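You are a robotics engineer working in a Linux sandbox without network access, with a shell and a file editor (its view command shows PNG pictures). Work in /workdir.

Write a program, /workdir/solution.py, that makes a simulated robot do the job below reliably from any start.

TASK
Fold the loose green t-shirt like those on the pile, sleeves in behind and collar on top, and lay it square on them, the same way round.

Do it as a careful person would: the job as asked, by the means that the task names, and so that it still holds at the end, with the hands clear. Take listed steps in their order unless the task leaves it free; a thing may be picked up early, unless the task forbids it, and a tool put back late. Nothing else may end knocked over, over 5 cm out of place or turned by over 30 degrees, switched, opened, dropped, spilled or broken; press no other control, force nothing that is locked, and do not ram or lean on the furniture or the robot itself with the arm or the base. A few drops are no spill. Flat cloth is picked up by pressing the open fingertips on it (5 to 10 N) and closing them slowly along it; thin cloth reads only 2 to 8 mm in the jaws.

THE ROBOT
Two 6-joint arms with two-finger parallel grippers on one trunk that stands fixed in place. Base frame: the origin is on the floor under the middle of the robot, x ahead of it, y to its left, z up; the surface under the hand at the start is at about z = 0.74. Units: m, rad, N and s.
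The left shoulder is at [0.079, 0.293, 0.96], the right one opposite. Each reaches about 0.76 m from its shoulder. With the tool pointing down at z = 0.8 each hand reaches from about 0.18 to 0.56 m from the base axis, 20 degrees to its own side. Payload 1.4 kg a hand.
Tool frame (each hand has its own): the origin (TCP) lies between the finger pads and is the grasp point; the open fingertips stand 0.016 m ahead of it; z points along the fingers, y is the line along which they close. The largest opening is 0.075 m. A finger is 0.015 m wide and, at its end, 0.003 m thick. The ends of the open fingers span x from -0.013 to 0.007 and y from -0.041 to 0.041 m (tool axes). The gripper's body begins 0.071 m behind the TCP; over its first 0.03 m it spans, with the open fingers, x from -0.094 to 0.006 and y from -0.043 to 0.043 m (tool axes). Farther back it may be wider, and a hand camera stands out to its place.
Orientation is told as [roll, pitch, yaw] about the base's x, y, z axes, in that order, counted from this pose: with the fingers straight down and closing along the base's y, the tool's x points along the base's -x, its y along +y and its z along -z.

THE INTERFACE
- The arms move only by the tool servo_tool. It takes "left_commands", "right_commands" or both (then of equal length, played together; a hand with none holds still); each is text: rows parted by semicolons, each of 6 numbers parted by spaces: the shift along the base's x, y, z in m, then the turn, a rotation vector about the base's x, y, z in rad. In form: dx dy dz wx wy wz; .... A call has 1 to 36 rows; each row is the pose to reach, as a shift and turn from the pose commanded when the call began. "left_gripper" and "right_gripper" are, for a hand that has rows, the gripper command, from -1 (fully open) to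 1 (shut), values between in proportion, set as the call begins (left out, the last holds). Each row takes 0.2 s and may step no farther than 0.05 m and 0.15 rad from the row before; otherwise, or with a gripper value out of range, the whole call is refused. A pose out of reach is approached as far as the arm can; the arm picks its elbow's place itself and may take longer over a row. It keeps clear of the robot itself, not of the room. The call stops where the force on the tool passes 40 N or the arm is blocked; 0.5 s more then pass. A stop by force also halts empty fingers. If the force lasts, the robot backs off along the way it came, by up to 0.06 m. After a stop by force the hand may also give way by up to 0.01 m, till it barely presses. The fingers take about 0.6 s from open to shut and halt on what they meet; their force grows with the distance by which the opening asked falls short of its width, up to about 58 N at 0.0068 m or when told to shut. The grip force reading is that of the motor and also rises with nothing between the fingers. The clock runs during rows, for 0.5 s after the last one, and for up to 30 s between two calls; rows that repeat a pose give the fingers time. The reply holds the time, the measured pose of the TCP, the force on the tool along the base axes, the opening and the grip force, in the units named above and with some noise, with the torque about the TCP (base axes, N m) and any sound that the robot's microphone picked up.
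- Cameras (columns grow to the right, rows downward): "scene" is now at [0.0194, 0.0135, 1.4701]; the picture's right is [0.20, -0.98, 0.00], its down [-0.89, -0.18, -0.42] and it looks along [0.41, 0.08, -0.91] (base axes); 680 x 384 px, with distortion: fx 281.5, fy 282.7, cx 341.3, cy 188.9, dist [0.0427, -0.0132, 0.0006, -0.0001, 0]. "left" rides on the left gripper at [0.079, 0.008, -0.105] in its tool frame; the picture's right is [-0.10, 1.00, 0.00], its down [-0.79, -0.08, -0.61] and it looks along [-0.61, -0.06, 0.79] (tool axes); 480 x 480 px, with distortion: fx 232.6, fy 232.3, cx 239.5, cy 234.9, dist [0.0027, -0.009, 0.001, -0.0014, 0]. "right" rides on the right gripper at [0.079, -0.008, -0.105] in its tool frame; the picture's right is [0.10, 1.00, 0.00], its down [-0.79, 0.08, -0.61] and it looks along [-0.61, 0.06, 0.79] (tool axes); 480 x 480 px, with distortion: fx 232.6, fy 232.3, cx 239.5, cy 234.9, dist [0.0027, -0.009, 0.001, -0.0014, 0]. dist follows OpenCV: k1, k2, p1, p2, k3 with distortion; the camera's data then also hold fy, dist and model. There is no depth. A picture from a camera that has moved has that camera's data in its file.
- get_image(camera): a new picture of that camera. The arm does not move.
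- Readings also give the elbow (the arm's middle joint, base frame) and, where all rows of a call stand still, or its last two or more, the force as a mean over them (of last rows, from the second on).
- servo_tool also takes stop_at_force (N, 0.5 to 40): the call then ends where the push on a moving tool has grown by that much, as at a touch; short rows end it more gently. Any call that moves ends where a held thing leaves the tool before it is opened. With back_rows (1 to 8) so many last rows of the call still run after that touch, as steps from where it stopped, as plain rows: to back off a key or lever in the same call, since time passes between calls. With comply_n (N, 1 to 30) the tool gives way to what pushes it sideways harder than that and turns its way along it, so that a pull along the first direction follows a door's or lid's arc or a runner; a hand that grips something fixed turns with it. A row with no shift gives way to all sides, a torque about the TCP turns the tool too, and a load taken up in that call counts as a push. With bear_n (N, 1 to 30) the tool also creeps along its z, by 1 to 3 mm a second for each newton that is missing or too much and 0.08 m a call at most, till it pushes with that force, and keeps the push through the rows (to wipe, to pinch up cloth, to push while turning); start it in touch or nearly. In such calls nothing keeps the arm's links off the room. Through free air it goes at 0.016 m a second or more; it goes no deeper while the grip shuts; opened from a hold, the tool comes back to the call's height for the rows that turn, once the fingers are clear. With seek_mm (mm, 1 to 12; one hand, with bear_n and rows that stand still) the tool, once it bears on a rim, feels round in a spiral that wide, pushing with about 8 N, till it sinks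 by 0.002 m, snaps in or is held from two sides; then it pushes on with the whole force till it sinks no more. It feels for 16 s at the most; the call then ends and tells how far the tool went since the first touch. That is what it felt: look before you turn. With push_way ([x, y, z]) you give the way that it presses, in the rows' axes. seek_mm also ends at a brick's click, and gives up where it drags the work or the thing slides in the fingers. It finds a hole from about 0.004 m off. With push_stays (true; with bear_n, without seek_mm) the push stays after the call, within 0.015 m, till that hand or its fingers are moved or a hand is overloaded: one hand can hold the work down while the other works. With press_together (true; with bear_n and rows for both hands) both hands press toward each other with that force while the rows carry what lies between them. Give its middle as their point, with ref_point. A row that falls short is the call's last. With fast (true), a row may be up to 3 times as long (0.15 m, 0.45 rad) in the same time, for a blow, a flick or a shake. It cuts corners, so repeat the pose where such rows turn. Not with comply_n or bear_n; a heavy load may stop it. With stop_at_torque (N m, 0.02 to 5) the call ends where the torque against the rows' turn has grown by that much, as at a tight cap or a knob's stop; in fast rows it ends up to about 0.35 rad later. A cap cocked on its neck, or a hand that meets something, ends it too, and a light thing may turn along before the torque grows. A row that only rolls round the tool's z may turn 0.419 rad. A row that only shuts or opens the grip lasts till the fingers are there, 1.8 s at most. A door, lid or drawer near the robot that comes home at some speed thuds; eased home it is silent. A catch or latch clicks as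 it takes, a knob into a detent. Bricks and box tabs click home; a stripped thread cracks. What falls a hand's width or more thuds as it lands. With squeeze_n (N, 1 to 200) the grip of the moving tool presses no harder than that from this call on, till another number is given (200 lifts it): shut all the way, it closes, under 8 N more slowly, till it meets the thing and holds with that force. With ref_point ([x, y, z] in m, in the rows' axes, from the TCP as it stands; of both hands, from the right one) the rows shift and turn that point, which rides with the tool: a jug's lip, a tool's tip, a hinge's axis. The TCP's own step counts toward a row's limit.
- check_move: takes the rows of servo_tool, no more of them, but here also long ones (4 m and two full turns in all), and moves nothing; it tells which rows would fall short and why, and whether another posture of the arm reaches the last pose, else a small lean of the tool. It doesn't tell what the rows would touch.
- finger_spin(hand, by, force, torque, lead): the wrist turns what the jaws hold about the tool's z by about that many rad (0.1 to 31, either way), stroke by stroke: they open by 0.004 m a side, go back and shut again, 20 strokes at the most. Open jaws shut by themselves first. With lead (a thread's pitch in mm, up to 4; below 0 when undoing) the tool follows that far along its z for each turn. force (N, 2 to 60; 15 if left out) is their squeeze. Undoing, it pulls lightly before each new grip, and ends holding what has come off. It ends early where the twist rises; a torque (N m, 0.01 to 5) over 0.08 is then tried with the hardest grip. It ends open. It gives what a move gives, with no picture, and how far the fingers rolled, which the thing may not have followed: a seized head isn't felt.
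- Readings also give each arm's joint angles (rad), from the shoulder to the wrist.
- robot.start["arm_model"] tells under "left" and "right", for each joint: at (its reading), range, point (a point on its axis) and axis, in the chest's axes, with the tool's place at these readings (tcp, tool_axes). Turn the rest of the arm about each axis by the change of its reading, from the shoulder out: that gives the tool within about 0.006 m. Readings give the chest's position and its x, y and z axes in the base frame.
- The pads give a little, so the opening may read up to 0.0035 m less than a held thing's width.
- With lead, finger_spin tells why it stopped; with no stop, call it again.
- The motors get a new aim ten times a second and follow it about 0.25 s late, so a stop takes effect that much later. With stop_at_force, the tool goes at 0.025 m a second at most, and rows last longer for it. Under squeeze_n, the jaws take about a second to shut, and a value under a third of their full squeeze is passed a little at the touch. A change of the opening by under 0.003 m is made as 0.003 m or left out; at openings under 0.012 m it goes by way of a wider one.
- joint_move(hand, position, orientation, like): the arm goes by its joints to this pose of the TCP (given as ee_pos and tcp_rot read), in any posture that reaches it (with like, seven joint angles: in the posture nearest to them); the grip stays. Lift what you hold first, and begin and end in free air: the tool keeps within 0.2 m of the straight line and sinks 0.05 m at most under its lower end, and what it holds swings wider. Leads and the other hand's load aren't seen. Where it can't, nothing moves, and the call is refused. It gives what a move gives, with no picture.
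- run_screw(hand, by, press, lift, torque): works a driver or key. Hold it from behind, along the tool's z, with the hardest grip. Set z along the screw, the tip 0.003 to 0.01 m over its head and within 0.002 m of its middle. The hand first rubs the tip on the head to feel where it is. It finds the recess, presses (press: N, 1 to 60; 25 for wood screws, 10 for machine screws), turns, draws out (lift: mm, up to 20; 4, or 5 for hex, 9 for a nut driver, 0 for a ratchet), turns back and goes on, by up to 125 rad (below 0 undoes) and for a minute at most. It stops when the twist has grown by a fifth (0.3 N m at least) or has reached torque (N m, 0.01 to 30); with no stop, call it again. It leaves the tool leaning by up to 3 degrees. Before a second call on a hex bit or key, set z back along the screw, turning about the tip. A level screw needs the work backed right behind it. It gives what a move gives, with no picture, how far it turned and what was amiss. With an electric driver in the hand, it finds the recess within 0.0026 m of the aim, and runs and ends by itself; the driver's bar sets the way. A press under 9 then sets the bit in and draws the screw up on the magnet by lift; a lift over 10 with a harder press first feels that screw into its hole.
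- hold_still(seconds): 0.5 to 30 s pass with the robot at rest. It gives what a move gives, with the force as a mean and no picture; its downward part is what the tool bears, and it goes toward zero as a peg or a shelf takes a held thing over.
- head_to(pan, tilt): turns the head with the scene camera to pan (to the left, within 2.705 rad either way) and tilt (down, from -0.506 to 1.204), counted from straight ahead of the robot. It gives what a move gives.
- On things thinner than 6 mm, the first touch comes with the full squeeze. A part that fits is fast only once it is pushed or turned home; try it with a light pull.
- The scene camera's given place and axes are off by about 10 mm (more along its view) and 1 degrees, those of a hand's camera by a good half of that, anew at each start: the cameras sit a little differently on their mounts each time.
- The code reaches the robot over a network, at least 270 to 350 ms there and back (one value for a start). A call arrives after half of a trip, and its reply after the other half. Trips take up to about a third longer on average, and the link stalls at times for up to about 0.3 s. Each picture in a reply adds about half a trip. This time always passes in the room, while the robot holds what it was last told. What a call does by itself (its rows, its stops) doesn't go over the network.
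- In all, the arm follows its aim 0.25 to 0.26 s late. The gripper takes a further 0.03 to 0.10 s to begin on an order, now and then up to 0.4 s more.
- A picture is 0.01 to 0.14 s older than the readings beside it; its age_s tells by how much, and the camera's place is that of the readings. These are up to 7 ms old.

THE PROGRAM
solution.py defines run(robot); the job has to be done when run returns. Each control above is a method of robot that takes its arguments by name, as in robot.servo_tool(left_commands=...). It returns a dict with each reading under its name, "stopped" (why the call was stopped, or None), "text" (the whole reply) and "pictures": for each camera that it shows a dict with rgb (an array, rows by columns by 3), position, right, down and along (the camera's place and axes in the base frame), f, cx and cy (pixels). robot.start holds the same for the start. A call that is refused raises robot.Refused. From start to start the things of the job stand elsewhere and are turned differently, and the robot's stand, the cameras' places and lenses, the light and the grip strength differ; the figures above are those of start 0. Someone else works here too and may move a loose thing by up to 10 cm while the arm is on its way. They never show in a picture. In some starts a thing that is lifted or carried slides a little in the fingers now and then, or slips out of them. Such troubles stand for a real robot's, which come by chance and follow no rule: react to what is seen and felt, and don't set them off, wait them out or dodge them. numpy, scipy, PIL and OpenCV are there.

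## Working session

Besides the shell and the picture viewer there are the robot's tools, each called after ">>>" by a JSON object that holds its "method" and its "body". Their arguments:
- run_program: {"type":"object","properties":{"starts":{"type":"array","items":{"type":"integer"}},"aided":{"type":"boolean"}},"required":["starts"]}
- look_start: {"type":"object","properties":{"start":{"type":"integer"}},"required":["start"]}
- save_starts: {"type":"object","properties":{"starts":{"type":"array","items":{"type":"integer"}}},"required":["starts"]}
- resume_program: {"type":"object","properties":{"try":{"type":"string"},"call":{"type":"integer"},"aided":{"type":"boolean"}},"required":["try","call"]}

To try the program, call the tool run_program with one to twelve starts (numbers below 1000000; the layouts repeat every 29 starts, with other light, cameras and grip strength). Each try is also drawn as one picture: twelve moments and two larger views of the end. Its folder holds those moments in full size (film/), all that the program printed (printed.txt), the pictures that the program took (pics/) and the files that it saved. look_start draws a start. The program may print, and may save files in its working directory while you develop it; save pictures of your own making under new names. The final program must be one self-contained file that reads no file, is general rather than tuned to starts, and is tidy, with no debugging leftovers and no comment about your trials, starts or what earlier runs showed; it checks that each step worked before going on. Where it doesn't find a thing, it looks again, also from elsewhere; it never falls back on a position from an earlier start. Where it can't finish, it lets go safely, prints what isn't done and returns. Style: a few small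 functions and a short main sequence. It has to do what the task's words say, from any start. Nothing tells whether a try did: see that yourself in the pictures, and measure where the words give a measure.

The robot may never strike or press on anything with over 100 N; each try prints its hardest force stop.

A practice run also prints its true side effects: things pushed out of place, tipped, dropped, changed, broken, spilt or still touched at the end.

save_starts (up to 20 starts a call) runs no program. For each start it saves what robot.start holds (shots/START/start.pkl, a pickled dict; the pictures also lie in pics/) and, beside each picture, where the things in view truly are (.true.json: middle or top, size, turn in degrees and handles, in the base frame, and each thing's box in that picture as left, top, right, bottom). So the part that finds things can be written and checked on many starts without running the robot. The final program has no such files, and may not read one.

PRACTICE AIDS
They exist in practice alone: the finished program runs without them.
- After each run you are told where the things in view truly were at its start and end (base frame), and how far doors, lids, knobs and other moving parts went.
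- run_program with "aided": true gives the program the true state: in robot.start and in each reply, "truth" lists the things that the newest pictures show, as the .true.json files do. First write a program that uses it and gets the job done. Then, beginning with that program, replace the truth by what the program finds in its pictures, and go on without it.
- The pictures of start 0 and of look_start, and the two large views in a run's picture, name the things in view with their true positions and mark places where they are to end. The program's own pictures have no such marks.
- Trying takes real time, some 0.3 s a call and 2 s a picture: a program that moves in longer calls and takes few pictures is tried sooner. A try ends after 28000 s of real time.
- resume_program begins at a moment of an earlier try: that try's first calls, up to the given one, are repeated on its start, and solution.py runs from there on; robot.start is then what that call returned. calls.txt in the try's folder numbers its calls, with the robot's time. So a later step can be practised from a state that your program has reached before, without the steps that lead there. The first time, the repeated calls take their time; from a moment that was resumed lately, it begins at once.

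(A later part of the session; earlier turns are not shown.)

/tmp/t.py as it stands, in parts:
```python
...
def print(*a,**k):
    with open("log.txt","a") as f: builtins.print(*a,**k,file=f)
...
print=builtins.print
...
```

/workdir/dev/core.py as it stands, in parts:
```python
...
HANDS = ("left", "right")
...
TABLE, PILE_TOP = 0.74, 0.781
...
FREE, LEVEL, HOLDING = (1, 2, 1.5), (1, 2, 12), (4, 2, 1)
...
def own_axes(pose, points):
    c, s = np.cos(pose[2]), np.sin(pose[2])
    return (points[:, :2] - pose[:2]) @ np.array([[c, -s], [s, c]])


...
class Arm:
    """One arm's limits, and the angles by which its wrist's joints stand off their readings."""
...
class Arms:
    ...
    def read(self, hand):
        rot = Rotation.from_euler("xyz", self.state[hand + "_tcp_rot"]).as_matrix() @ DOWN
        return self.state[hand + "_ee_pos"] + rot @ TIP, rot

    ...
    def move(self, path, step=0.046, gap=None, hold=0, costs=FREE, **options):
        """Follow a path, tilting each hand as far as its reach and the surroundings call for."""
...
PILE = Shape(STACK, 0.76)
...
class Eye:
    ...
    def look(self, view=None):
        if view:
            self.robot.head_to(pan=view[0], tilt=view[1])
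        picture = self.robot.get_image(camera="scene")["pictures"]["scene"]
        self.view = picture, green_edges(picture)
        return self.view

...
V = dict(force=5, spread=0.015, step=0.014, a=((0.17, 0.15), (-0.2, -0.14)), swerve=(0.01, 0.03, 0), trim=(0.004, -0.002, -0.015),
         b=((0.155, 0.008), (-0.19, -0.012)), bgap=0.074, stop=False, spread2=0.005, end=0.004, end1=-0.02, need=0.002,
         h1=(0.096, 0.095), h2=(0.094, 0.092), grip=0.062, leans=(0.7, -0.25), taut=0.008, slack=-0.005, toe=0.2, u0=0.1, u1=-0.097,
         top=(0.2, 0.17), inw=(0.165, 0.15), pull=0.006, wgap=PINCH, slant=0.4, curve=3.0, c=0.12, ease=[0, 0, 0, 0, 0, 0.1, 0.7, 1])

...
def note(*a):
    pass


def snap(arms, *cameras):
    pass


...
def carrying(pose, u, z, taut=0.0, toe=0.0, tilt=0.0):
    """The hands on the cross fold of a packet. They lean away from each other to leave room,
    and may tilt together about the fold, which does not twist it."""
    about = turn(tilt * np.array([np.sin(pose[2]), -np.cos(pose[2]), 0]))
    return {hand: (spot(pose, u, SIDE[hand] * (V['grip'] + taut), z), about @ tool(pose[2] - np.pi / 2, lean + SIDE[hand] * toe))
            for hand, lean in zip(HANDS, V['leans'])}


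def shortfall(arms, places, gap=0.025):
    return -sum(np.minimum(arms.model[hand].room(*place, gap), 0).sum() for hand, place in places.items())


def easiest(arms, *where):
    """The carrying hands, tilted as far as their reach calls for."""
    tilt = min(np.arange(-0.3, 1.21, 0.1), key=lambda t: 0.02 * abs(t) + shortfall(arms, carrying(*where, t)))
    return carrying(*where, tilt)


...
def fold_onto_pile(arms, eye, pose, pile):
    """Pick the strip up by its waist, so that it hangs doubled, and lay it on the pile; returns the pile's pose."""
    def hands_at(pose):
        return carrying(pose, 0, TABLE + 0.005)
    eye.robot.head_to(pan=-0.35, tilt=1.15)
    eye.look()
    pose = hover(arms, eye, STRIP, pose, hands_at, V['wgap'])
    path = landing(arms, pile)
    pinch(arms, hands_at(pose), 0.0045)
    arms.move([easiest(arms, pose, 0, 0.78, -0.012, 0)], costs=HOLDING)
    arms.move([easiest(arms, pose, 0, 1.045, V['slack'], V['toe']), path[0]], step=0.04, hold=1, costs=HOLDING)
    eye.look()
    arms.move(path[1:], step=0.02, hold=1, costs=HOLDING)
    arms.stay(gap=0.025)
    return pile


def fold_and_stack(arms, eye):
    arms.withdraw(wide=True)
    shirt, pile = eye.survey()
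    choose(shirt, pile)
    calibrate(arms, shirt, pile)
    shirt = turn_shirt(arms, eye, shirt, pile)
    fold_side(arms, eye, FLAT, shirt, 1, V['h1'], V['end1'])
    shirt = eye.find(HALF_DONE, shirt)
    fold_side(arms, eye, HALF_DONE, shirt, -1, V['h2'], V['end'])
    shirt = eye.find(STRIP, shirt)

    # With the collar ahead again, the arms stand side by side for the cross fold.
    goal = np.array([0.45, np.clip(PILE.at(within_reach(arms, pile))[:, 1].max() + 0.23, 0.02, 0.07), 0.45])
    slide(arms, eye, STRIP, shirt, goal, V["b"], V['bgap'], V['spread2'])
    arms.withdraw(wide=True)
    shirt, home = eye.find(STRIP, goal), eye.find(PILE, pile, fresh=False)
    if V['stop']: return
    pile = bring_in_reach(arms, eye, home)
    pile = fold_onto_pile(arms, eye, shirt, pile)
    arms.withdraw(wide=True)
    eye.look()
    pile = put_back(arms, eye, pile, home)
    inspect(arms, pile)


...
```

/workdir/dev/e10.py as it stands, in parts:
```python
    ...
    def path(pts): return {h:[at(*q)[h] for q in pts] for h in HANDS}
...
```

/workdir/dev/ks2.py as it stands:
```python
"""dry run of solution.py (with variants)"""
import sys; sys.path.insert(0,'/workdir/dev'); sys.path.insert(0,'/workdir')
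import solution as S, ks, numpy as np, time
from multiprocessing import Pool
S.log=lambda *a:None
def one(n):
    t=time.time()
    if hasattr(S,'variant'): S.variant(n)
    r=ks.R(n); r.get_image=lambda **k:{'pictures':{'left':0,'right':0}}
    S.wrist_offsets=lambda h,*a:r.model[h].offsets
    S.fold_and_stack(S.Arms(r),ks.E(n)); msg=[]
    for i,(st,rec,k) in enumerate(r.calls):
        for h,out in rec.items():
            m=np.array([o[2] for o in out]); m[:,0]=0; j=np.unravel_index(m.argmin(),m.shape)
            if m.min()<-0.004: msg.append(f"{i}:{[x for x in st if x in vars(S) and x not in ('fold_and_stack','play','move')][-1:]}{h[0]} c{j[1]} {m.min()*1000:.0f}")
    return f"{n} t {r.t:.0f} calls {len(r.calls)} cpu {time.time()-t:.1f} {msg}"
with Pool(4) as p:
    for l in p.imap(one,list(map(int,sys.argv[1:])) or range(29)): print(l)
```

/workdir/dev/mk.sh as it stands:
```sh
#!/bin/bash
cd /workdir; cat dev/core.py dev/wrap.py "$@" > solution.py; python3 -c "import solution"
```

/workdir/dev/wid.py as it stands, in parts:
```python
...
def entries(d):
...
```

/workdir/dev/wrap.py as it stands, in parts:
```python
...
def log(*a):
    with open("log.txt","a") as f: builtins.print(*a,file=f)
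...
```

View /workdir/dev/m.png

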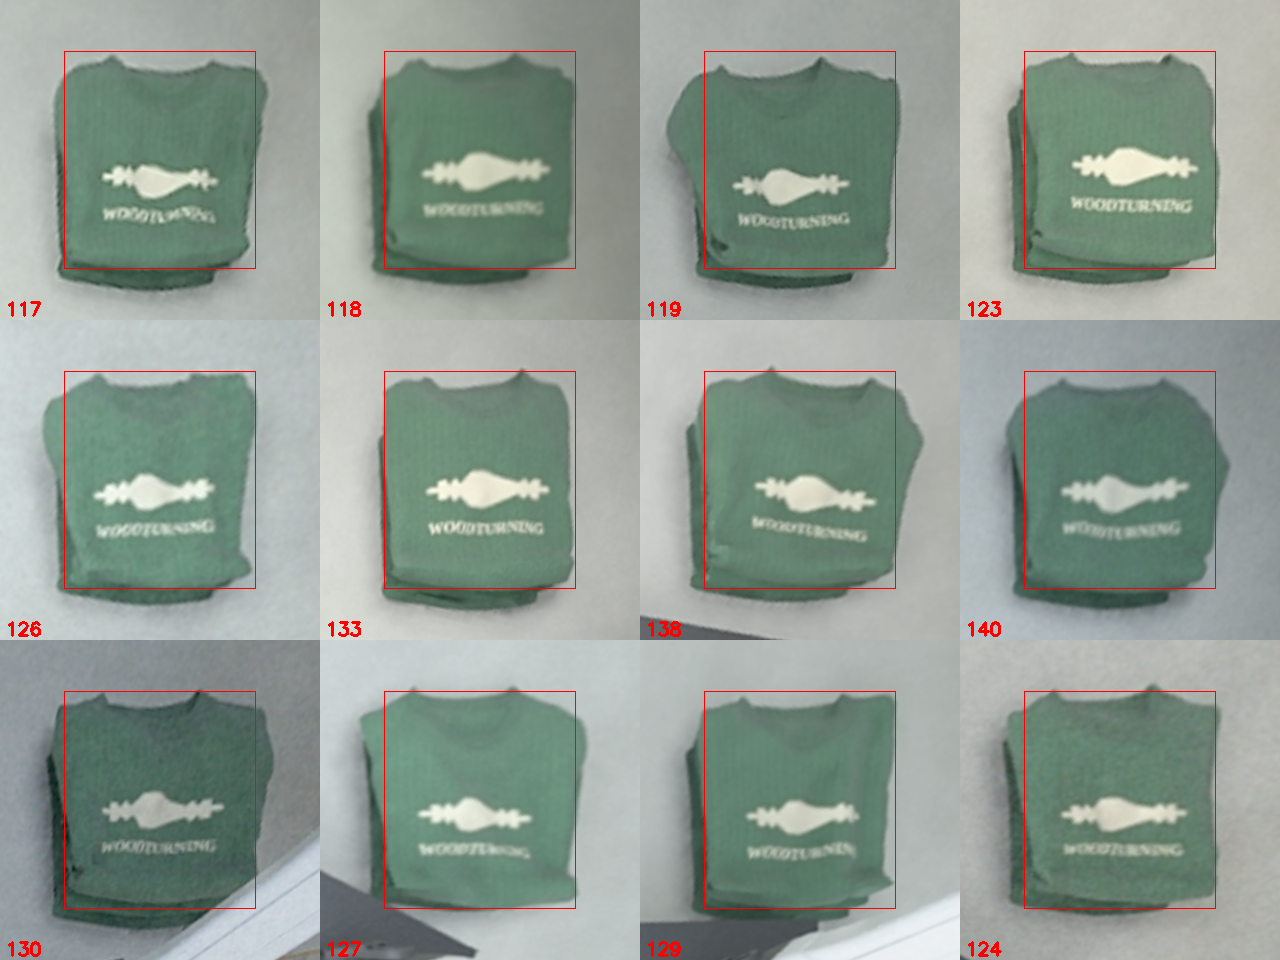

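```bash
cd /workdir; cat > dev/skew.py <<'E'
import sys,ast,re,glob,numpy as np; sys.path.insert(0,'/workdir/dev'); import core,wid
def tips(l):
    return [np.array(x.split(),float) for x in re.findall(r'[lr] n\d+ \[([^\]]*)\]',l)]
for d in sorted(sum([glob.glob(f'/workdir/runs/{int(r):03d}_*') for r in sys.argv[1:]],[])):
    L=open(d+'/log.txt').read().split('\n')
    T=[(i,ast.literal_eval(l[9:])) for i,l in enumerate(L) if l.startswith('   truth')]
    H=[k for k,(i,t) in enumerate(T) if t['top_z']>1.0]
    if not H: continue
    k=H[-1]; i,t=T[k]; pl=[l for l in L[:T[k+1][0]+2] if l.startswith('   pile')][-1]; p=np.array(ast.literal_eval(pl[8:]),float); p[2]=np.radians(p[2])
    o=lambda q:np.r_[core.own_axes(p,np.array([q]))[0],q[2]-.781]*1000
    a,b=tips([l for l in L[:i] if ' servo' in l][-1]); pin=[l for l in L[:i] if 'pinch/stay' in l and l.count(' n1 ')==2][-1]; pa,pb=tips(pin); gaps=re.findall(r'gap (\S+)',pin)
    t0=T[k-1][1]; c0=np.array(t0['own_corners']); 
    def row(t):
        c=[o(x) for x in t['own_corners']]; return 'neck %3.0f hem %3.0f/%3.0f slv %3.0f %3.0f'%(o(t['neck'])[1],(c[0][1]+c[1][1])/2,c[0][1]-c[1][1],c[3][1],c[2][1])
    c=[o(x) for x in t['own_corners']]
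    print(d[-11:].replace('_start','/'),'gap',*['%.1f'%(float(g)*1000) for g in gaps],'dz pinch %3.0f hang %3.0f'%((pa-pb)[2]*1000,(a-b)[2]*1000),'mid v %3.0f'%o((a+b)/2)[1],'| H',row(t),'z neck %2.0f hem %3.0f %3.0f'%(o(t['neck'])[2],c[0][2],c[1][2]),'| E',row(T[k+1][1]))
E
python3 dev/skew.py 33 37; python3 - <<'E'
import sys,glob,cv2,numpy as np; sys.path.insert(0,'/workdir/dev'); import wid
T=[]
for s in (119,138,140,126,133,118,123,129):
    E=wid.entries(f'/workdir/runs/038_start{s}'); x=[e for e in E if e['where']=='fold_onto_pile'][-1]
    im=cv2.imread(x['file'])[20:340,180:560]; im=(255*(im/255.)**0.6).astype(np.uint8); cv2.putText(im,str(s),(5,20),0,0.7,(0,0,255),2); T.append(im)
cv2.imwrite('dev/m.png',np.vstack([np.hstack(T[:4]),np.hstack(T[4:])]))
E
```

```text
033/29 gap 7.5 7.5 dz pinch   3 hang   5 mid v  -5 | H neck   4 hem -14/ 69 slv -18  -8 z neck 55 hem  24  35 | E neck  21 hem   6/ 58 slv  -6  11
033/37 gap 7.1 7.5 dz pinch   8 hang   5 mid v  -8 | H neck -15 hem  -8/111 slv -11  -4 z neck 58 hem  28  34 | E neck -16 hem -21/158 slv  -8  -9
033/40 gap 8.1 8.1 dz pinch   0 hang  -6 mid v -15 | H neck -17 hem -15/143 slv -17 -15 z neck 49 hem  18  49 | E neck  -1 hem  -1/163 slv -14  -6
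033/41 gap 6.8 7.9 dz pinch   4 hang   9 mid v  -2 | H neck   1 hem   8/108 slv  -7  10 z neck 59 hem  28  48 | E neck   4 hem  11/139 slv   6  11
033/42 gap 7.0 7.7 dz pinch  17 hang  23 mid v  -7 | H neck -13 hem -18/129 slv  -4 -14 z neck 56 hem  30  42 | E neck   4 hem -15/143 slv  14 -11
033/43 gap 7.6 7.4 dz pinch  -2 hang  -6 mid v  -8 | H neck  -1 hem   8/106 slv -14 -13 z neck 54 hem  23  45 | E neck   5 hem  25/121 slv  -4 -11
033/47 gap 8.4 7.0 dz pinch   0 hang  -9 mid v  -9 | H neck -24 hem -15/ 73 slv -21  -8 z neck 52 hem  23  51 | E neck  -1 hem   2/ 72 slv   1   2
033/49 gap 7.6 6.5 dz pinch   9 hang   0 mid v  -7 | H neck  -8 hem -22/128 slv -14 -20 z neck 64 hem  28  35 | E neck -10 hem -23/140 slv  -7 -28
033/50 gap 7.4 7.9 dz pinch   3 hang   3 mid v  -7 | H neck -10 hem  -6/ 87 slv -28  -2 z neck 47 hem  32  40 | E neck  -4 hem   0/ 98 slv -23   3
033/54 gap 7.0 8.3 dz pinch   5 hang  12 mid v  -6 | H neck -24 hem  -5/ 62 slv -20  20 z neck 56 hem  23  49 | E neck -17 hem   8/ 61 slv -18  26
033/55 gap 8.2 7.2 dz pinch  11 hang  15 mid v  -8 | H neck -25 hem  -9/ 84 slv -27   1 z neck 59 hem  28  40 | E neck -14 hem  -6/ 89 slv -26   5
033/93 gap 6.4 6.8 dz pinch   8 hang   8 mid v  -9 | H neck   2 hem   2/116 slv -19  12 z neck 55 hem  23  54 | E neck  10 hem  11/132 slv -10  21
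037/29 gap 8.1 7.8 dz pinch   4 hang   2 mid v  -1 | H neck  20 hem   0/ 88 slv -31  27 z neck 56 hem  17  36 | E neck  15 hem  22/106 slv -27  17
037/37 gap 6.8 8.2 dz pinch   9 hang   7 mid v  -3 | H neck  -8 hem  -0/ 61 slv  -7  11 z neck 44 hem  28  36 | E neck  -6 hem  -6/ 54 slv -15   4
037/40 gap 7.3 8.1 dz pinch  -1 hang  -4 mid v -10 | H neck -13 hem  23/115 slv -33  27 z neck 48 hem  15  57 | E neck   3 hem  21/126 slv -18  32
037/41 gap 8.1 8.1 dz pinch   4 hang  11 mid v   3 | H neck  -7 hem  -4/ 94 slv -23  25 z neck 55 hem  33  37 | E neck  -8 hem -10/115 slv -26  29
037/42 gap 7.8 6.6 dz pinch  18 hang  23 mid v  -3 | H neck  -4 hem  -2/ 87 slv -20  33 z neck 53 hem  27  37 | E neck  -7 hem  -6/ 93 slv -24  23
037/43 gap 8.0 6.9 dz pinch  -2 hang  -7 mid v  -9 | H neck -15 hem -12/130 slv -27   7 z neck 55 hem  24  37 | E neck -14 hem  -3/161 slv -20  10
037/47 gap 7.6 7.8 dz pinch   0 hang -11 mid v  -6 | H neck -28 hem  -8/ 84 slv -13  11 z neck 50 hem  20  47 | E neck  -5 hem  16/ 90 slv  -3  31
037/49 gap 8.1 6.7 dz pinch   9 hang   2 mid v  -2 | H neck  -8 hem  11/ 90 slv  -8 -14 z neck 61 hem  29  44 | E neck  -3 hem  21/101 slv  -4 -22
037/50 gap 7.9 6.7 dz pinch   3 hang   4 mid v  -2 | H neck  12 hem  18/127 slv  22  17 z neck 56 hem  27  38 | E neck  18 hem  20/134 slv  14   9
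037/54 gap 6.7 6.8 dz pinch   5 hang  10 mid v   0 | H neck -10 hem  -2/ 70 slv -14  17 z neck 55 hem  22  38 | E neck -17 hem  -4/ 89 slv  -9  13
037/55 gap 8.2 6.5 dz pinch  11 hang  14 mid v  -4 | H neck  -4 hem  -0/100 slv -13  -6 z neck 51 hem  28  40 | E neck  -9 hem  -1/107 slv -15  -5
037/93 gap 7.7 6.8 dz pinch   8 hang   7 mid v  -4 | H neck  24 hem   4/104 slv -32  23 z neck 61 hem  26  50 | E neck  30 hem  14/ 88 slv -22  31
```

View /workdir/dev/m.png

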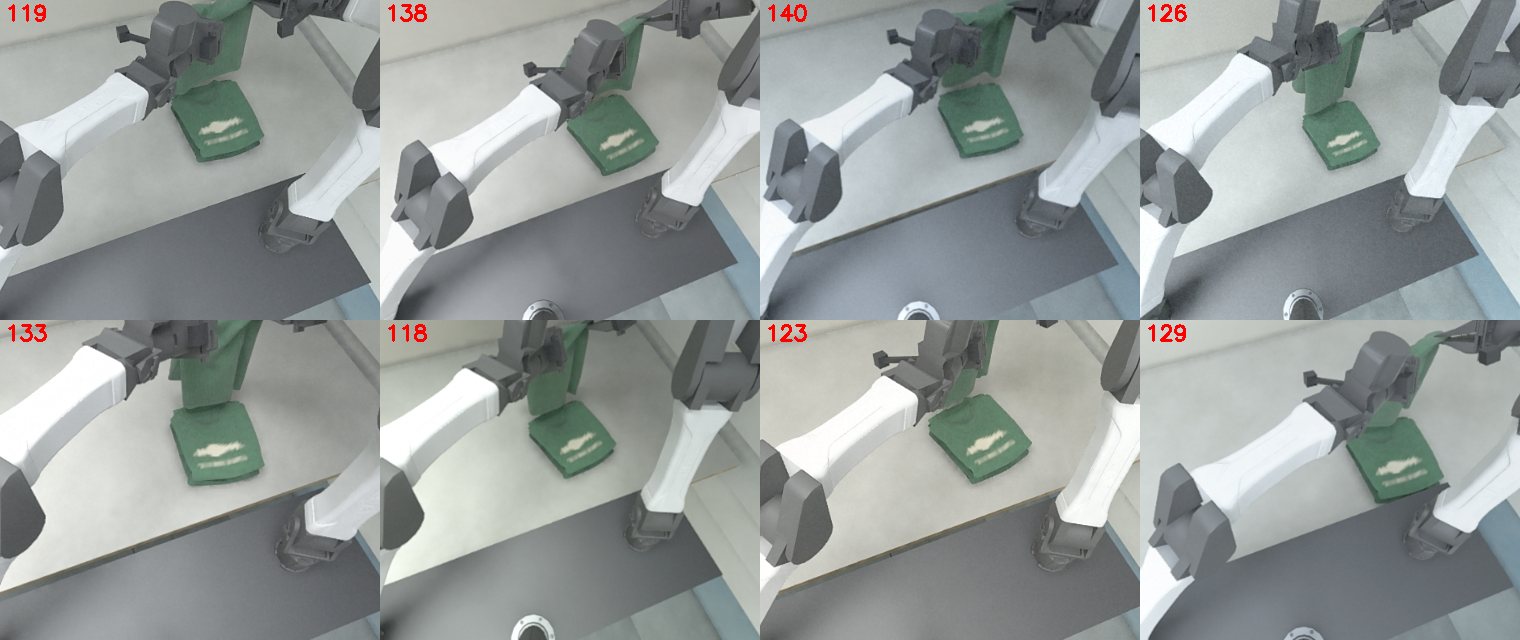

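```bash
cd /workdir; python3 - <<'E'
s=open('dev/core.py').read()
old=s[s.index("    arms.move([easiest(arms, pose, 0, 0.78, -0.012, 0)], costs=HOLDING)"):s.index("    eye.look()\n    arms.move(path[1:]")]
new='''    arms.move([easiest(arms, pose, V['peel'] * d, TABLE + z, V['slack1'], t * V['toe1']) for d, z, t in V['lift']], step=0.03, costs=HOLDING)
    snap(arms, "scene"); note("HANG", [float(x) for x in pose])
    arms.move([path[0]], step=0.04, hold=1, costs=HOLDING)
'''
s=s.replace(old,new)
s=s.replace("c=0.12, ease","c=0.12, peel=0, slack1=-0.01, toe1=0.25, lift=((0.15, 0.04, 0.5), (0.6, 0.13, 1), (1, 0.22, 1), (1, 0.3, 1)), sx=0.45, ease")
s=s.replace("goal = np.array([0.45, np.clip(PILE","goal = np.array([V['sx'], np.clip(PILE")
s=s.replace("toe=0.2,","toe=0.25,").replace("slack=-0.005,","slack=-0.008,")
open('dev/core.py','w').write(s)
E
cat > dev/var.py <<'E'
VARS=[((42,37,49,93,43,54),dict(peel=0.17)),
      ((40,29,41,55,47,50),dict(peel=0))]
def inspect(*a): pass
E
sed -i 's/^S.log=lambda \*a:None/S.log=lambda *a:None; S.snap=lambda *a:None/' dev/ks2.py
dev/mk.sh dev/var.py; python3 dev/ks2.py 13 8 20 6 14 25 2>&1 | tail -8; python3 - <<'E'
import sys; sys.path.insert(0,'/workdir/dev')
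from core import *
class A: model={h:Arm(h) for h in HANDS}
for y in (0.02,0.07):
  for d,z,t in V['lift']:
    w=(np.array([0.45,y,0.45]),0.17*d,TABLE+z,-0.01,t*0.25)
    tilt=min(np.arange(-0.3, 1.21, 0.1), key=lambda t: 0.02 * abs(t) + shortfall(A, carrying(*w, t))); print(y,d,z,round(tilt,1),round(shortfall(A,carrying(*w,tilt)),3))
E
```

```text
13 t 155 calls 47 cpu 7.3 []
8 t 154 calls 47 cpu 5.7 []
20 t 154 calls 47 cpu 5.6 []
6 t 153 calls 47 cpu 7.9 []
14 t 158 calls 47 cpu 4.1 []
25 t 125 calls 39 cpu 3.5 []
0.02 0.15 0.04 0.0 0.001
0.02 0.6 0.13 0.4 0.001
0.02 1 0.22 0.9 0.0
0.02 1 0.3 1.0 0.001
0.07 0.15 0.04 0.1 0.0
0.07 0.6 0.13 0.5 0.001
0.07 1 0.22 1.0 0.0
0.07 1 0.3 1.1 0.001
```

>>> {"method": "run_program", "body": {"starts": [42,37,49,93,43,54,40,29,41,55,47,50], "aided": true}}

```text
start 42: the program ran to its end; ended at 196 s after 80 calls; force stops 0; side effects: none; picture: runs/039_start42/film.png
truly, at the start (base frame, m): green t-shirt middle [0.475, -0.047, 0.742], its own corners (two of the hem, then the upper outer ends) [[0.182, 0.076, 0.742], [0.26, -0.281, 0.743], [0.657, -0.288, 0.743], [0.54, 0.248, 0.743]], the middle of its top edge [0.694, 0.0, 0.742], 100% lying open; folded green t-shirt middle [0.288, -0.448, 0.771], turned -90.0 degrees; folded green t-shirt middle [0.282, -0.443, 0.75], turned -93.0 degrees
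truly, at the end (base frame, m): green t-shirt middle [0.297, -0.46, 0.797], its own corners (two of the hem, then the upper outer ends) [[0.387, -0.394, 0.787], [0.405, -0.504, 0.788], [0.35, -0.446, 0.796], [0.34, -0.481, 0.788]], the middle of its top edge [0.418, -0.469, 0.78], 27% lying open; folded green t-shirt middle [0.298, -0.457, 0.771], turned -92.0 degrees; folded green t-shirt middle [0.291, -0.454, 0.75], turned -94.0 degrees

start 37: the program ran to its end; ended at 194 s after 79 calls; force stops 0; side effects: none; picture: runs/039_start37/film.png
truly, at the start (base frame, m): green t-shirt middle [0.469, 0.054, 0.742], its own corners (two of the hem, then the upper outer ends) [[0.215, 0.243, 0.742], [0.204, -0.121, 0.743], [0.588, -0.224, 0.743], [0.604, 0.324, 0.743]], the middle of its top edge [0.693, 0.047, 0.742], 100% lying open; folded green t-shirt middle [0.398, -0.412, 0.771], turned -60.0 degrees; folded green t-shirt middle [0.39, -0.41, 0.75], turned -63.0 degrees
truly, at the end (base frame, m): green t-shirt middle [0.413, -0.418, 0.798], its own corners (two of the hem, then the upper outer ends) [[0.488, -0.336, 0.787], [0.501, -0.413, 0.792], [0.473, -0.389, 0.794], [0.469, -0.407, 0.794]], the middle of its top edge [0.516, -0.367, 0.783], 28% lying open; folded green t-shirt middle [0.416, -0.41, 0.771], turned -63.0 degrees; folded green t-shirt middle [0.408, -0.411, 0.75], turned -64.0 degrees

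start 49: the program ran to its end; ended at 186 s after 78 calls; force stops 0; side effects: none; picture: runs/039_start49/film.png
truly, at the start (base frame, m): green t-shirt middle [0.472, 0.137, 0.742], its own corners (two of the hem, then the upper outer ends) [[0.187, 0.277, 0.742], [0.244, -0.083, 0.743], [0.64, -0.114, 0.743], [0.554, 0.428, 0.743]], the middle of its top edge [0.693, 0.172, 0.742], 100% lying open; folded green t-shirt middle [0.472, -0.346, 0.771], turned -94.0 degrees; folded green t-shirt middle [0.467, -0.339, 0.75], turned -97.0 degrees
truly, at the end (base frame, m): green t-shirt middle [0.458, -0.341, 0.795], its own corners (two of the hem, then the upper outer ends) [[0.565, -0.271, 0.787], [0.554, -0.378, 0.789], [0.519, -0.333, 0.801], [0.519, -0.342, 0.795]], the middle of its top edge [0.566, -0.343, 0.783], 28% lying open; folded green t-shirt middle [0.464, -0.347, 0.771], turned -94.0 degrees; folded green t-shirt middle [0.459, -0.343, 0.75], turned -96.0 degrees

start 93: the program ran to its end; ended at 194 s after 78 calls; force stops 0; side effects: none; picture: runs/039_start93/film.png
truly, at the start (base frame, m): green t-shirt middle [0.486, 0.037, 0.742], its own corners (two of the hem, then the upper outer ends) [[0.193, 0.158, 0.742], [0.272, -0.198, 0.743], [0.669, -0.203, 0.743], [0.55, 0.332, 0.743]], the middle of its top edge [0.704, 0.086, 0.742], 100% lying open; folded green t-shirt middle [0.365, -0.396, 0.771], turned -60.0 degrees; folded green t-shirt middle [0.357, -0.394, 0.75], turned -63.0 degrees
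truly, at the end (base frame, m): green t-shirt middle [0.373, -0.4, 0.8], its own corners (two of the hem, then the upper outer ends) [[0.413, -0.29, 0.794], [0.44, -0.377, 0.791], [0.421, -0.351, 0.798], [0.443, -0.371, 0.798]], the middle of its top edge [0.47, -0.327, 0.783], 27% lying open; folded green t-shirt middle [0.379, -0.398, 0.771], turned -62.0 degrees; folded green t-shirt middle [0.372, -0.4, 0.75], turned -64.0 degrees

start 43: the program ran to its end; ended at 202 s after 81 calls; force stops 0; side effects: none; picture: runs/039_start43/film.png
truly, at the start (base frame, m): green t-shirt middle [0.47, -0.07, 0.742], its own corners (two of the hem, then the upper outer ends) [[0.201, 0.099, 0.742], [0.22, -0.265, 0.743], [0.61, -0.337, 0.743], [0.583, 0.211, 0.743]], the middle of its top edge [0.694, -0.058, 0.742], 100% lying open; folded green t-shirt middle [0.36, -0.545, 0.771], turned -101.0 degrees; folded green t-shirt middle [0.355, -0.538, 0.75], turned -104.0 degrees
truly, at the end (base frame, m): green t-shirt middle [0.341, -0.55, 0.796], its own corners (two of the hem, then the upper outer ends) [[0.473, -0.494, 0.789], [0.423, -0.619, 0.793], [0.408, -0.537, 0.803], [0.41, -0.573, 0.8]], the middle of its top edge [0.443, -0.594, 0.783], 27% lying open; folded green t-shirt middle [0.347, -0.546, 0.771], turned -100.0 degrees; folded green t-shirt middle [0.342, -0.541, 0.75], turned -103.0 degrees

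start 54: the program ran to its end; ended at 161 s after 68 calls; force stops 0; side effects: none; picture: runs/039_start54/film.png
truly, at the start (base frame, m): green t-shirt middle [0.448, 0.077, 0.742], its own corners (two of the hem, then the upper outer ends) [[0.176, 0.24, 0.742], [0.202, -0.124, 0.743], [0.594, -0.188, 0.743], [0.555, 0.359, 0.743]], the middle of its top edge [0.671, 0.093, 0.742], 100% lying open; folded green t-shirt middle [0.317, -0.401, 0.771], turned -95.0 degrees; folded green t-shirt middle [0.312, -0.395, 0.75], turned -98.0 degrees
truly, at the end (base frame, m): green t-shirt middle [0.314, -0.404, 0.799], its own corners (two of the hem, then the upper outer ends) [[0.422, -0.385, 0.784], [0.402, -0.443, 0.798], [0.374, -0.389, 0.814], [0.332, -0.425, 0.787]], the middle of its top edge [0.412, -0.425, 0.784], 25% lying open; folded green t-shirt middle [0.317, -0.401, 0.771], turned -95.0 degrees; folded green t-shirt middle [0.312, -0.395, 0.75], turned -98.0 degrees

start 40: the program ran to its end; ended at 191 s after 78 calls; force stops 0; side effects: none; picture: runs/039_start40/film.png
truly, at the start (base frame, m): green t-shirt middle [0.487, 0.067, 0.742], its own corners (two of the hem, then the upper outer ends) [[0.212, 0.225, 0.742], [0.245, -0.138, 0.743], [0.638, -0.195, 0.742], [0.589, 0.351, 0.743]], the middle of its top edge [0.71, 0.087, 0.742], 100% lying open; folded green t-shirt middle [0.328, -0.374, 0.771], turned -56.0 degrees; folded green t-shirt middle [0.32, -0.373, 0.75], turned -58.0 degrees
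truly, at the end (base frame, m): green t-shirt middle [0.327, -0.394, 0.798], its own corners (two of the hem, then the upper outer ends) [[0.358, -0.278, 0.795], [0.409, -0.376, 0.797], [0.36, -0.344, 0.798], [0.372, -0.379, 0.791]], the middle of its top edge [0.44, -0.339, 0.782], 27% lying open; folded green t-shirt middle [0.328, -0.386, 0.771], turned -60.0 degrees; folded green t-shirt middle [0.32, -0.387, 0.75], turned -62.0 degrees

start 29: the program ran to its end; ended at 191 s after 78 calls; force stops 0; side effects: none; picture: runs/039_start29/film.png
truly, at the start (base frame, m): green t-shirt middle [0.451, 0.04, 0.742], its own corners (two of the hem, then the upper outer ends) [[0.183, 0.209, 0.742], [0.201, -0.155, 0.743], [0.591, -0.227, 0.743], [0.564, 0.321, 0.743]], the middle of its top edge [0.675, 0.052, 0.742], 100% lying open; folded green t-shirt middle [0.274, -0.411, 0.771], turned -86.0 degrees; folded green t-shirt middle [0.268, -0.406, 0.75], turned -88.0 degrees
truly, at the end (base frame, m): green t-shirt middle [0.294, -0.428, 0.799], its own corners (two of the hem, then the upper outer ends) [[0.397, -0.373, 0.795], [0.388, -0.431, 0.806], [0.362, -0.408, 0.81], [0.312, -0.438, 0.797]], the middle of its top edge [0.406, -0.408, 0.783], 26% lying open; folded green t-shirt middle [0.292, -0.419, 0.771], turned -83.0 degrees; folded green t-shirt middle [0.286, -0.419, 0.75], turned -86.0 degrees

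start 41: the program ran to its end; ended at 173 s after 69 calls; force stops 0; side effects: none; picture: runs/039_start41/film.png
truly, at the start (base frame, m): green t-shirt middle [0.519, 0.158, 0.742], its own corners (two of the hem, then the upper outer ends) [[0.236, 0.302, 0.742], [0.288, -0.059, 0.743], [0.684, -0.096, 0.743], [0.605, 0.448, 0.743]], the middle of its top edge [0.741, 0.19, 0.742], 100% lying open; folded green t-shirt middle [0.464, -0.288, 0.771], turned -107.0 degrees; folded green t-shirt middle [0.46, -0.281, 0.75], turned -109.0 degrees
truly, at the end (base frame, m): green t-shirt middle [0.457, -0.285, 0.798], its own corners (two of the hem, then the upper outer ends) [[0.577, -0.23, 0.784], [0.539, -0.344, 0.791], [0.517, -0.281, 0.799], [0.512, -0.304, 0.795]], the middle of its top edge [0.573, -0.321, 0.783], 28% lying open; folded green t-shirt middle [0.464, -0.288, 0.771], turned -107.0 degrees

start 55: the program ran to its end; ended at 190 s after 78 calls; force stops 0; side effects: none; picture: runs/039_start55/film.png
truly, at the start (base frame, m): green t-shirt middle [0.46, 0.102, 0.742], its own corners (two of the hem, then the upper outer ends) [[0.167, 0.224, 0.742], [0.246, -0.132, 0.743], [0.643, -0.139, 0.743], [0.524, 0.397, 0.743]], the middle of its top edge [0.679, 0.15, 0.742], 100% lying open; folded green t-shirt middle [0.311, -0.365, 0.771], turned -71.0 degrees; folded green t-shirt middle [0.304, -0.362, 0.75], turned -74.0 degrees
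truly, at the end (base frame, m): green t-shirt middle [0.32, -0.369, 0.799], its own corners (two of the hem, then the upper outer ends) [[0.393, -0.301, 0.792], [0.42, -0.394, 0.8], [0.374, -0.335, 0.796], [0.369, -0.357, 0.786]], the middle of its top edge [0.433, -0.343, 0.783], 26% lying open; folded green t-shirt middle [0.324, -0.364, 0.771], turned -74.0 degrees; folded green t-shirt middle [0.315, -0.364, 0.75], turned -75.0 degrees

start 47: the program ran to its end; ended at 193 s after 78 calls; force stops 0; side effects: none; picture: runs/039_start47/film.png
truly, at the start (base frame, m): green t-shirt middle [0.457, 0.045, 0.742], its own corners (two of the hem, then the upper outer ends) [[0.193, 0.221, 0.742], [0.202, -0.144, 0.743], [0.591, -0.226, 0.743], [0.577, 0.323, 0.743]], the middle of its top edge [0.681, 0.051, 0.742], 100% lying open; folded green t-shirt middle [0.295, -0.428, 0.771], turned -68.0 degrees; folded green t-shirt middle [0.287, -0.425, 0.75], turned -71.0 degrees
truly, at the end (base frame, m): green t-shirt middle [0.307, -0.446, 0.798], its own corners (two of the hem, then the upper outer ends) [[0.387, -0.391, 0.787], [0.396, -0.441, 0.788], [0.369, -0.407, 0.792], [0.329, -0.426, 0.786]], the middle of its top edge [0.427, -0.399, 0.779], 28% lying open; folded green t-shirt middle [0.309, -0.438, 0.771], turned -71.0 degrees; folded green t-shirt middle [0.301, -0.437, 0.75], turned -73.0 degrees

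start 50: the program ran to its end; ended at 169 s after 68 calls; force stops 0; side effects: none; picture: runs/039_start50/film.png
truly, at the start (base frame, m): green t-shirt middle [0.471, 0.13, 0.742], its own corners (two of the hem, then the upper outer ends) [[0.181, 0.259, 0.742], [0.251, -0.099, 0.743], [0.648, -0.116, 0.743], [0.543, 0.423, 0.743]], the middle of its top edge [0.691, 0.172, 0.742], 100% lying open; folded green t-shirt middle [0.309, -0.29, 0.771], turned -81.0 degrees; folded green t-shirt middle [0.302, -0.285, 0.75], turned -83.0 degrees
truly, at the end (base frame, m): green t-shirt middle [0.304, -0.294, 0.8], its own corners (two of the hem, then the upper outer ends) [[0.377, -0.248, 0.793], [0.377, -0.302, 0.803], [0.372, -0.26, 0.807], [0.34, -0.29, 0.792]], the middle of its top edge [0.423, -0.278, 0.783], 27% lying open; folded green t-shirt middle [0.309, -0.29, 0.771], turned -81.0 degrees; folded green t-shirt middle [0.302, -0.285, 0.75], turned -83.0 degrees
```

```bash
cd /workdir; cat > dev/sl.py <<'E'
"""sleeve tips (u from the waist or depth below the hands, v) through the stages"""
import sys,ast,re,glob,numpy as np; sys.path.insert(0,'/workdir/dev'); import core
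for s in sys.argv[2:]:
    L=open(f'/workdir/runs/{int(sys.argv[1]):03d}_start{s}/log.txt').read().split('\n')
    T=[(i,ast.literal_eval(l[9:])) for i,l in enumerate(L) if l.startswith('   truth')]
    H=[k for k,(i,t) in enumerate(T) if t['top_z']>0.95]
    if not H: print(s,'none'); continue
    pose=np.array(ast.literal_eval([l for l in L if 'note HANG' in l][0][13:]))
    pl=[l for l in L[:T[H[-1]+1][0]+2] if l.startswith('   pile')][-1]; p=np.array(ast.literal_eval(pl[8:]),float); p[2]=np.radians(p[2])
    def row(t,pose,hang):
        c=np.array(t['own_corners']+[t['neck']]); o=core.own_axes(pose,c)*1000; d=(c[:,2]-c[4,2])*1000 if hang else o[4,0]-o[:,0]
        return 'ov %3.0f hem %3.0f neck %3.0f tips %3.0f %3.0f'%(o[2,1]-o[3,1],o[0,1]-o[1,1],o[4,1],d[3],d[2])
    print(f'{s:>3}',' | '.join([row(T[H[0]-1][1],pose,0),row(T[H[0]][1],pose,1),row(T[H[-1]][1],p,1),row(T[H[-1]+1][1],p,0)]))
E
python3 dev/sl.py 39 42 37 49 93 43 54 40 29 41 55 47 50; python3 dev/end.py 39 42 37 49 93 43 54 40 29 41 55 47 50
```

```text
 42 ov 102 hem  75 neck  -4 tips  99  81 | ov  47 hem 119 neck   3 tips  59  54 | ov  39 hem  92 neck -21 tips  59  51 | ov  35 hem 110 neck  -8 tips  78  70
 37 ov  80 hem  73 neck   1 tips 106  78 | ov  30 hem  80 neck   4 tips  67  49 | ov  34 hem  55 neck  -7 tips  66  52 | ov  14 hem  74 neck  -7 tips  60  48
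 49 ov  94 hem  45 neck   6 tips 100  76 | ov  17 hem 101 neck  15 tips  38  34 | ov  14 hem  98 neck  -2 tips  31  40 | ov   9 hem 107 neck  12 tips  47  49
 93 ov 104 hem  52 neck  12 tips 101  78 | ov  57 hem 108 neck  28 tips  47  53 | ov  53 hem  88 neck   5 tips  43  55 | ov  28 hem  89 neck  20 tips  45  54
 43 ov  68 hem  60 neck -34 tips  77  75 | ov  37 hem 131 neck -27 tips  42  46 | ov  28 hem 131 neck -52 tips  29  42 | ov  35 hem 131 neck -31 tips  37  45
 54 ov 109 hem  75 neck   2 tips  94  86 | ov  57 hem  72 neck   6 tips  54  59 | ov  44 hem  55 neck -17 tips  55  57 | ov  40 hem  60 neck -16 tips  80  41
 40 ov  82 hem  71 neck  12 tips 109  84 | ov  43 hem 111 neck  14 tips  62  71 | ov  42 hem  98 neck -16 tips  56  69 | ov  37 hem 114 neck -13 tips  77  71
 29 ov  83 hem  62 neck   7 tips 110  76 | ov  38 hem  64 neck  14 tips  72  49 | ov  37 hem  49 neck  -2 tips  68  47 | ov  26 hem  55 neck   2 tips  96  43
 41 ov 104 hem  68 neck   2 tips  92  78 | ov  30 hem  98 neck   8 tips  49  48 | ov  14 hem 106 neck  -1 tips  29  43 | ov  23 hem 120 neck   0 tips  63  65
 55 ov 102 hem  63 neck   5 tips 101  78 | ov  31 hem 108 neck  -6 tips  54  52 | ov  27 hem  98 neck -19 tips  49  50 | ov  20 hem  97 neck -10 tips  65  54
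 47 ov  85 hem  74 neck   8 tips 115  81 | ov  36 hem  63 neck  14 tips  66  57 | ov  31 hem  45 neck  -3 tips  57  56 | ov   5 hem  49 neck  -1 tips 100  57
 50 ov  75 hem  59 neck   0 tips 105  75 | ov  11 hem  72 neck   5 tips  70  41 | ov  15 hem  53 neck -12 tips  67  44 | ov  25 hem  53 neck  -6 tips  84  48
 42 c (  -1   -3  16) top 44 neck ( 120   -8  -1) hem (  87   66   6) ( 109  -43   7) slv -35 | v@-80  118/-104 @0  120/-109 @75  115/-112 far 115
 37 c (  -6   -6  17) top 41 neck ( 109   -7   2) hem (  98   33   6) (  74  -41  11) slv -14 | v@-80  125/-107 @0  129/-122 @75  134/-120 far 119
 49 c (  -6    6  14) top 40 neck ( 101   11   2) hem (  95   83   6) (  92  -25   8) slv  -9 | v@-80  113/-102 @0  122/-104 @75  134/-109 far 104
 93 c (  -6    1  19) top 46 neck ( 114   20   2) hem (  81   79  13) (  64  -10  10) slv -28 | v@-80  121/-102 @0  123/ -96 @75  130/-104 far 123
 43 c (  -5   -5  15) top 41 neck ( 103  -31   2) hem ( 115   73   8) (  88  -59  12) slv -35 | v@-80  122/-104 @0  124/-116 @75  116/-132 far 111
 54 c (  -3   -3  18) top 48 neck (  97  -16   3) hem ( 103   25   3) (  88  -34  17) slv -40 | v@-80  115/-100 @0  118/-105 @75  111/-106 far 115
 40 c (  -5   -6  17) top 43 neck ( 120  -15   1) hem (  80   79  14) (  75  -32  16) slv -36 | v@-80  120/-102 @0  123/-102 @75  128/-111 far 123
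 29 c (   1   -9  18) top 46 neck ( 114   -3   2) hem ( 110   33  14) (  94  -24  25) slv -24 | v@-80  118/-106 @0  119/-110 @75  122/-107 far 124
 41 c (  -8    1  17) top 46 neck ( 114    0   2) hem (  91   89   3) (  88  -32  10) slv -23 | v@-80  105/ -97 @0  109/ -98 @75  121/-106 far 110
 55 c (  -5   -4  18) top 46 neck ( 111  -10   2) hem (  84   42  11) (  84  -55  19) slv -20 | v@-80  118/ -91 @0  122/-107 @75  122/-112 far 116
 47 c (  -4   -7  17) top 43 neck ( 124   -2  -2) hem (  89   19   6) (  81  -31   7) slv  -5 | v@-80  123/-104 @0  127/-104 @75  131/-112 far 125
 50 c (  -6   -3  19) top 47 neck ( 114   -6   2) hem (  74   31  12) (  65  -22  22) slv -25 | v@-80  113/-100 @0  115/-102 @75  114/-111 far 120
```

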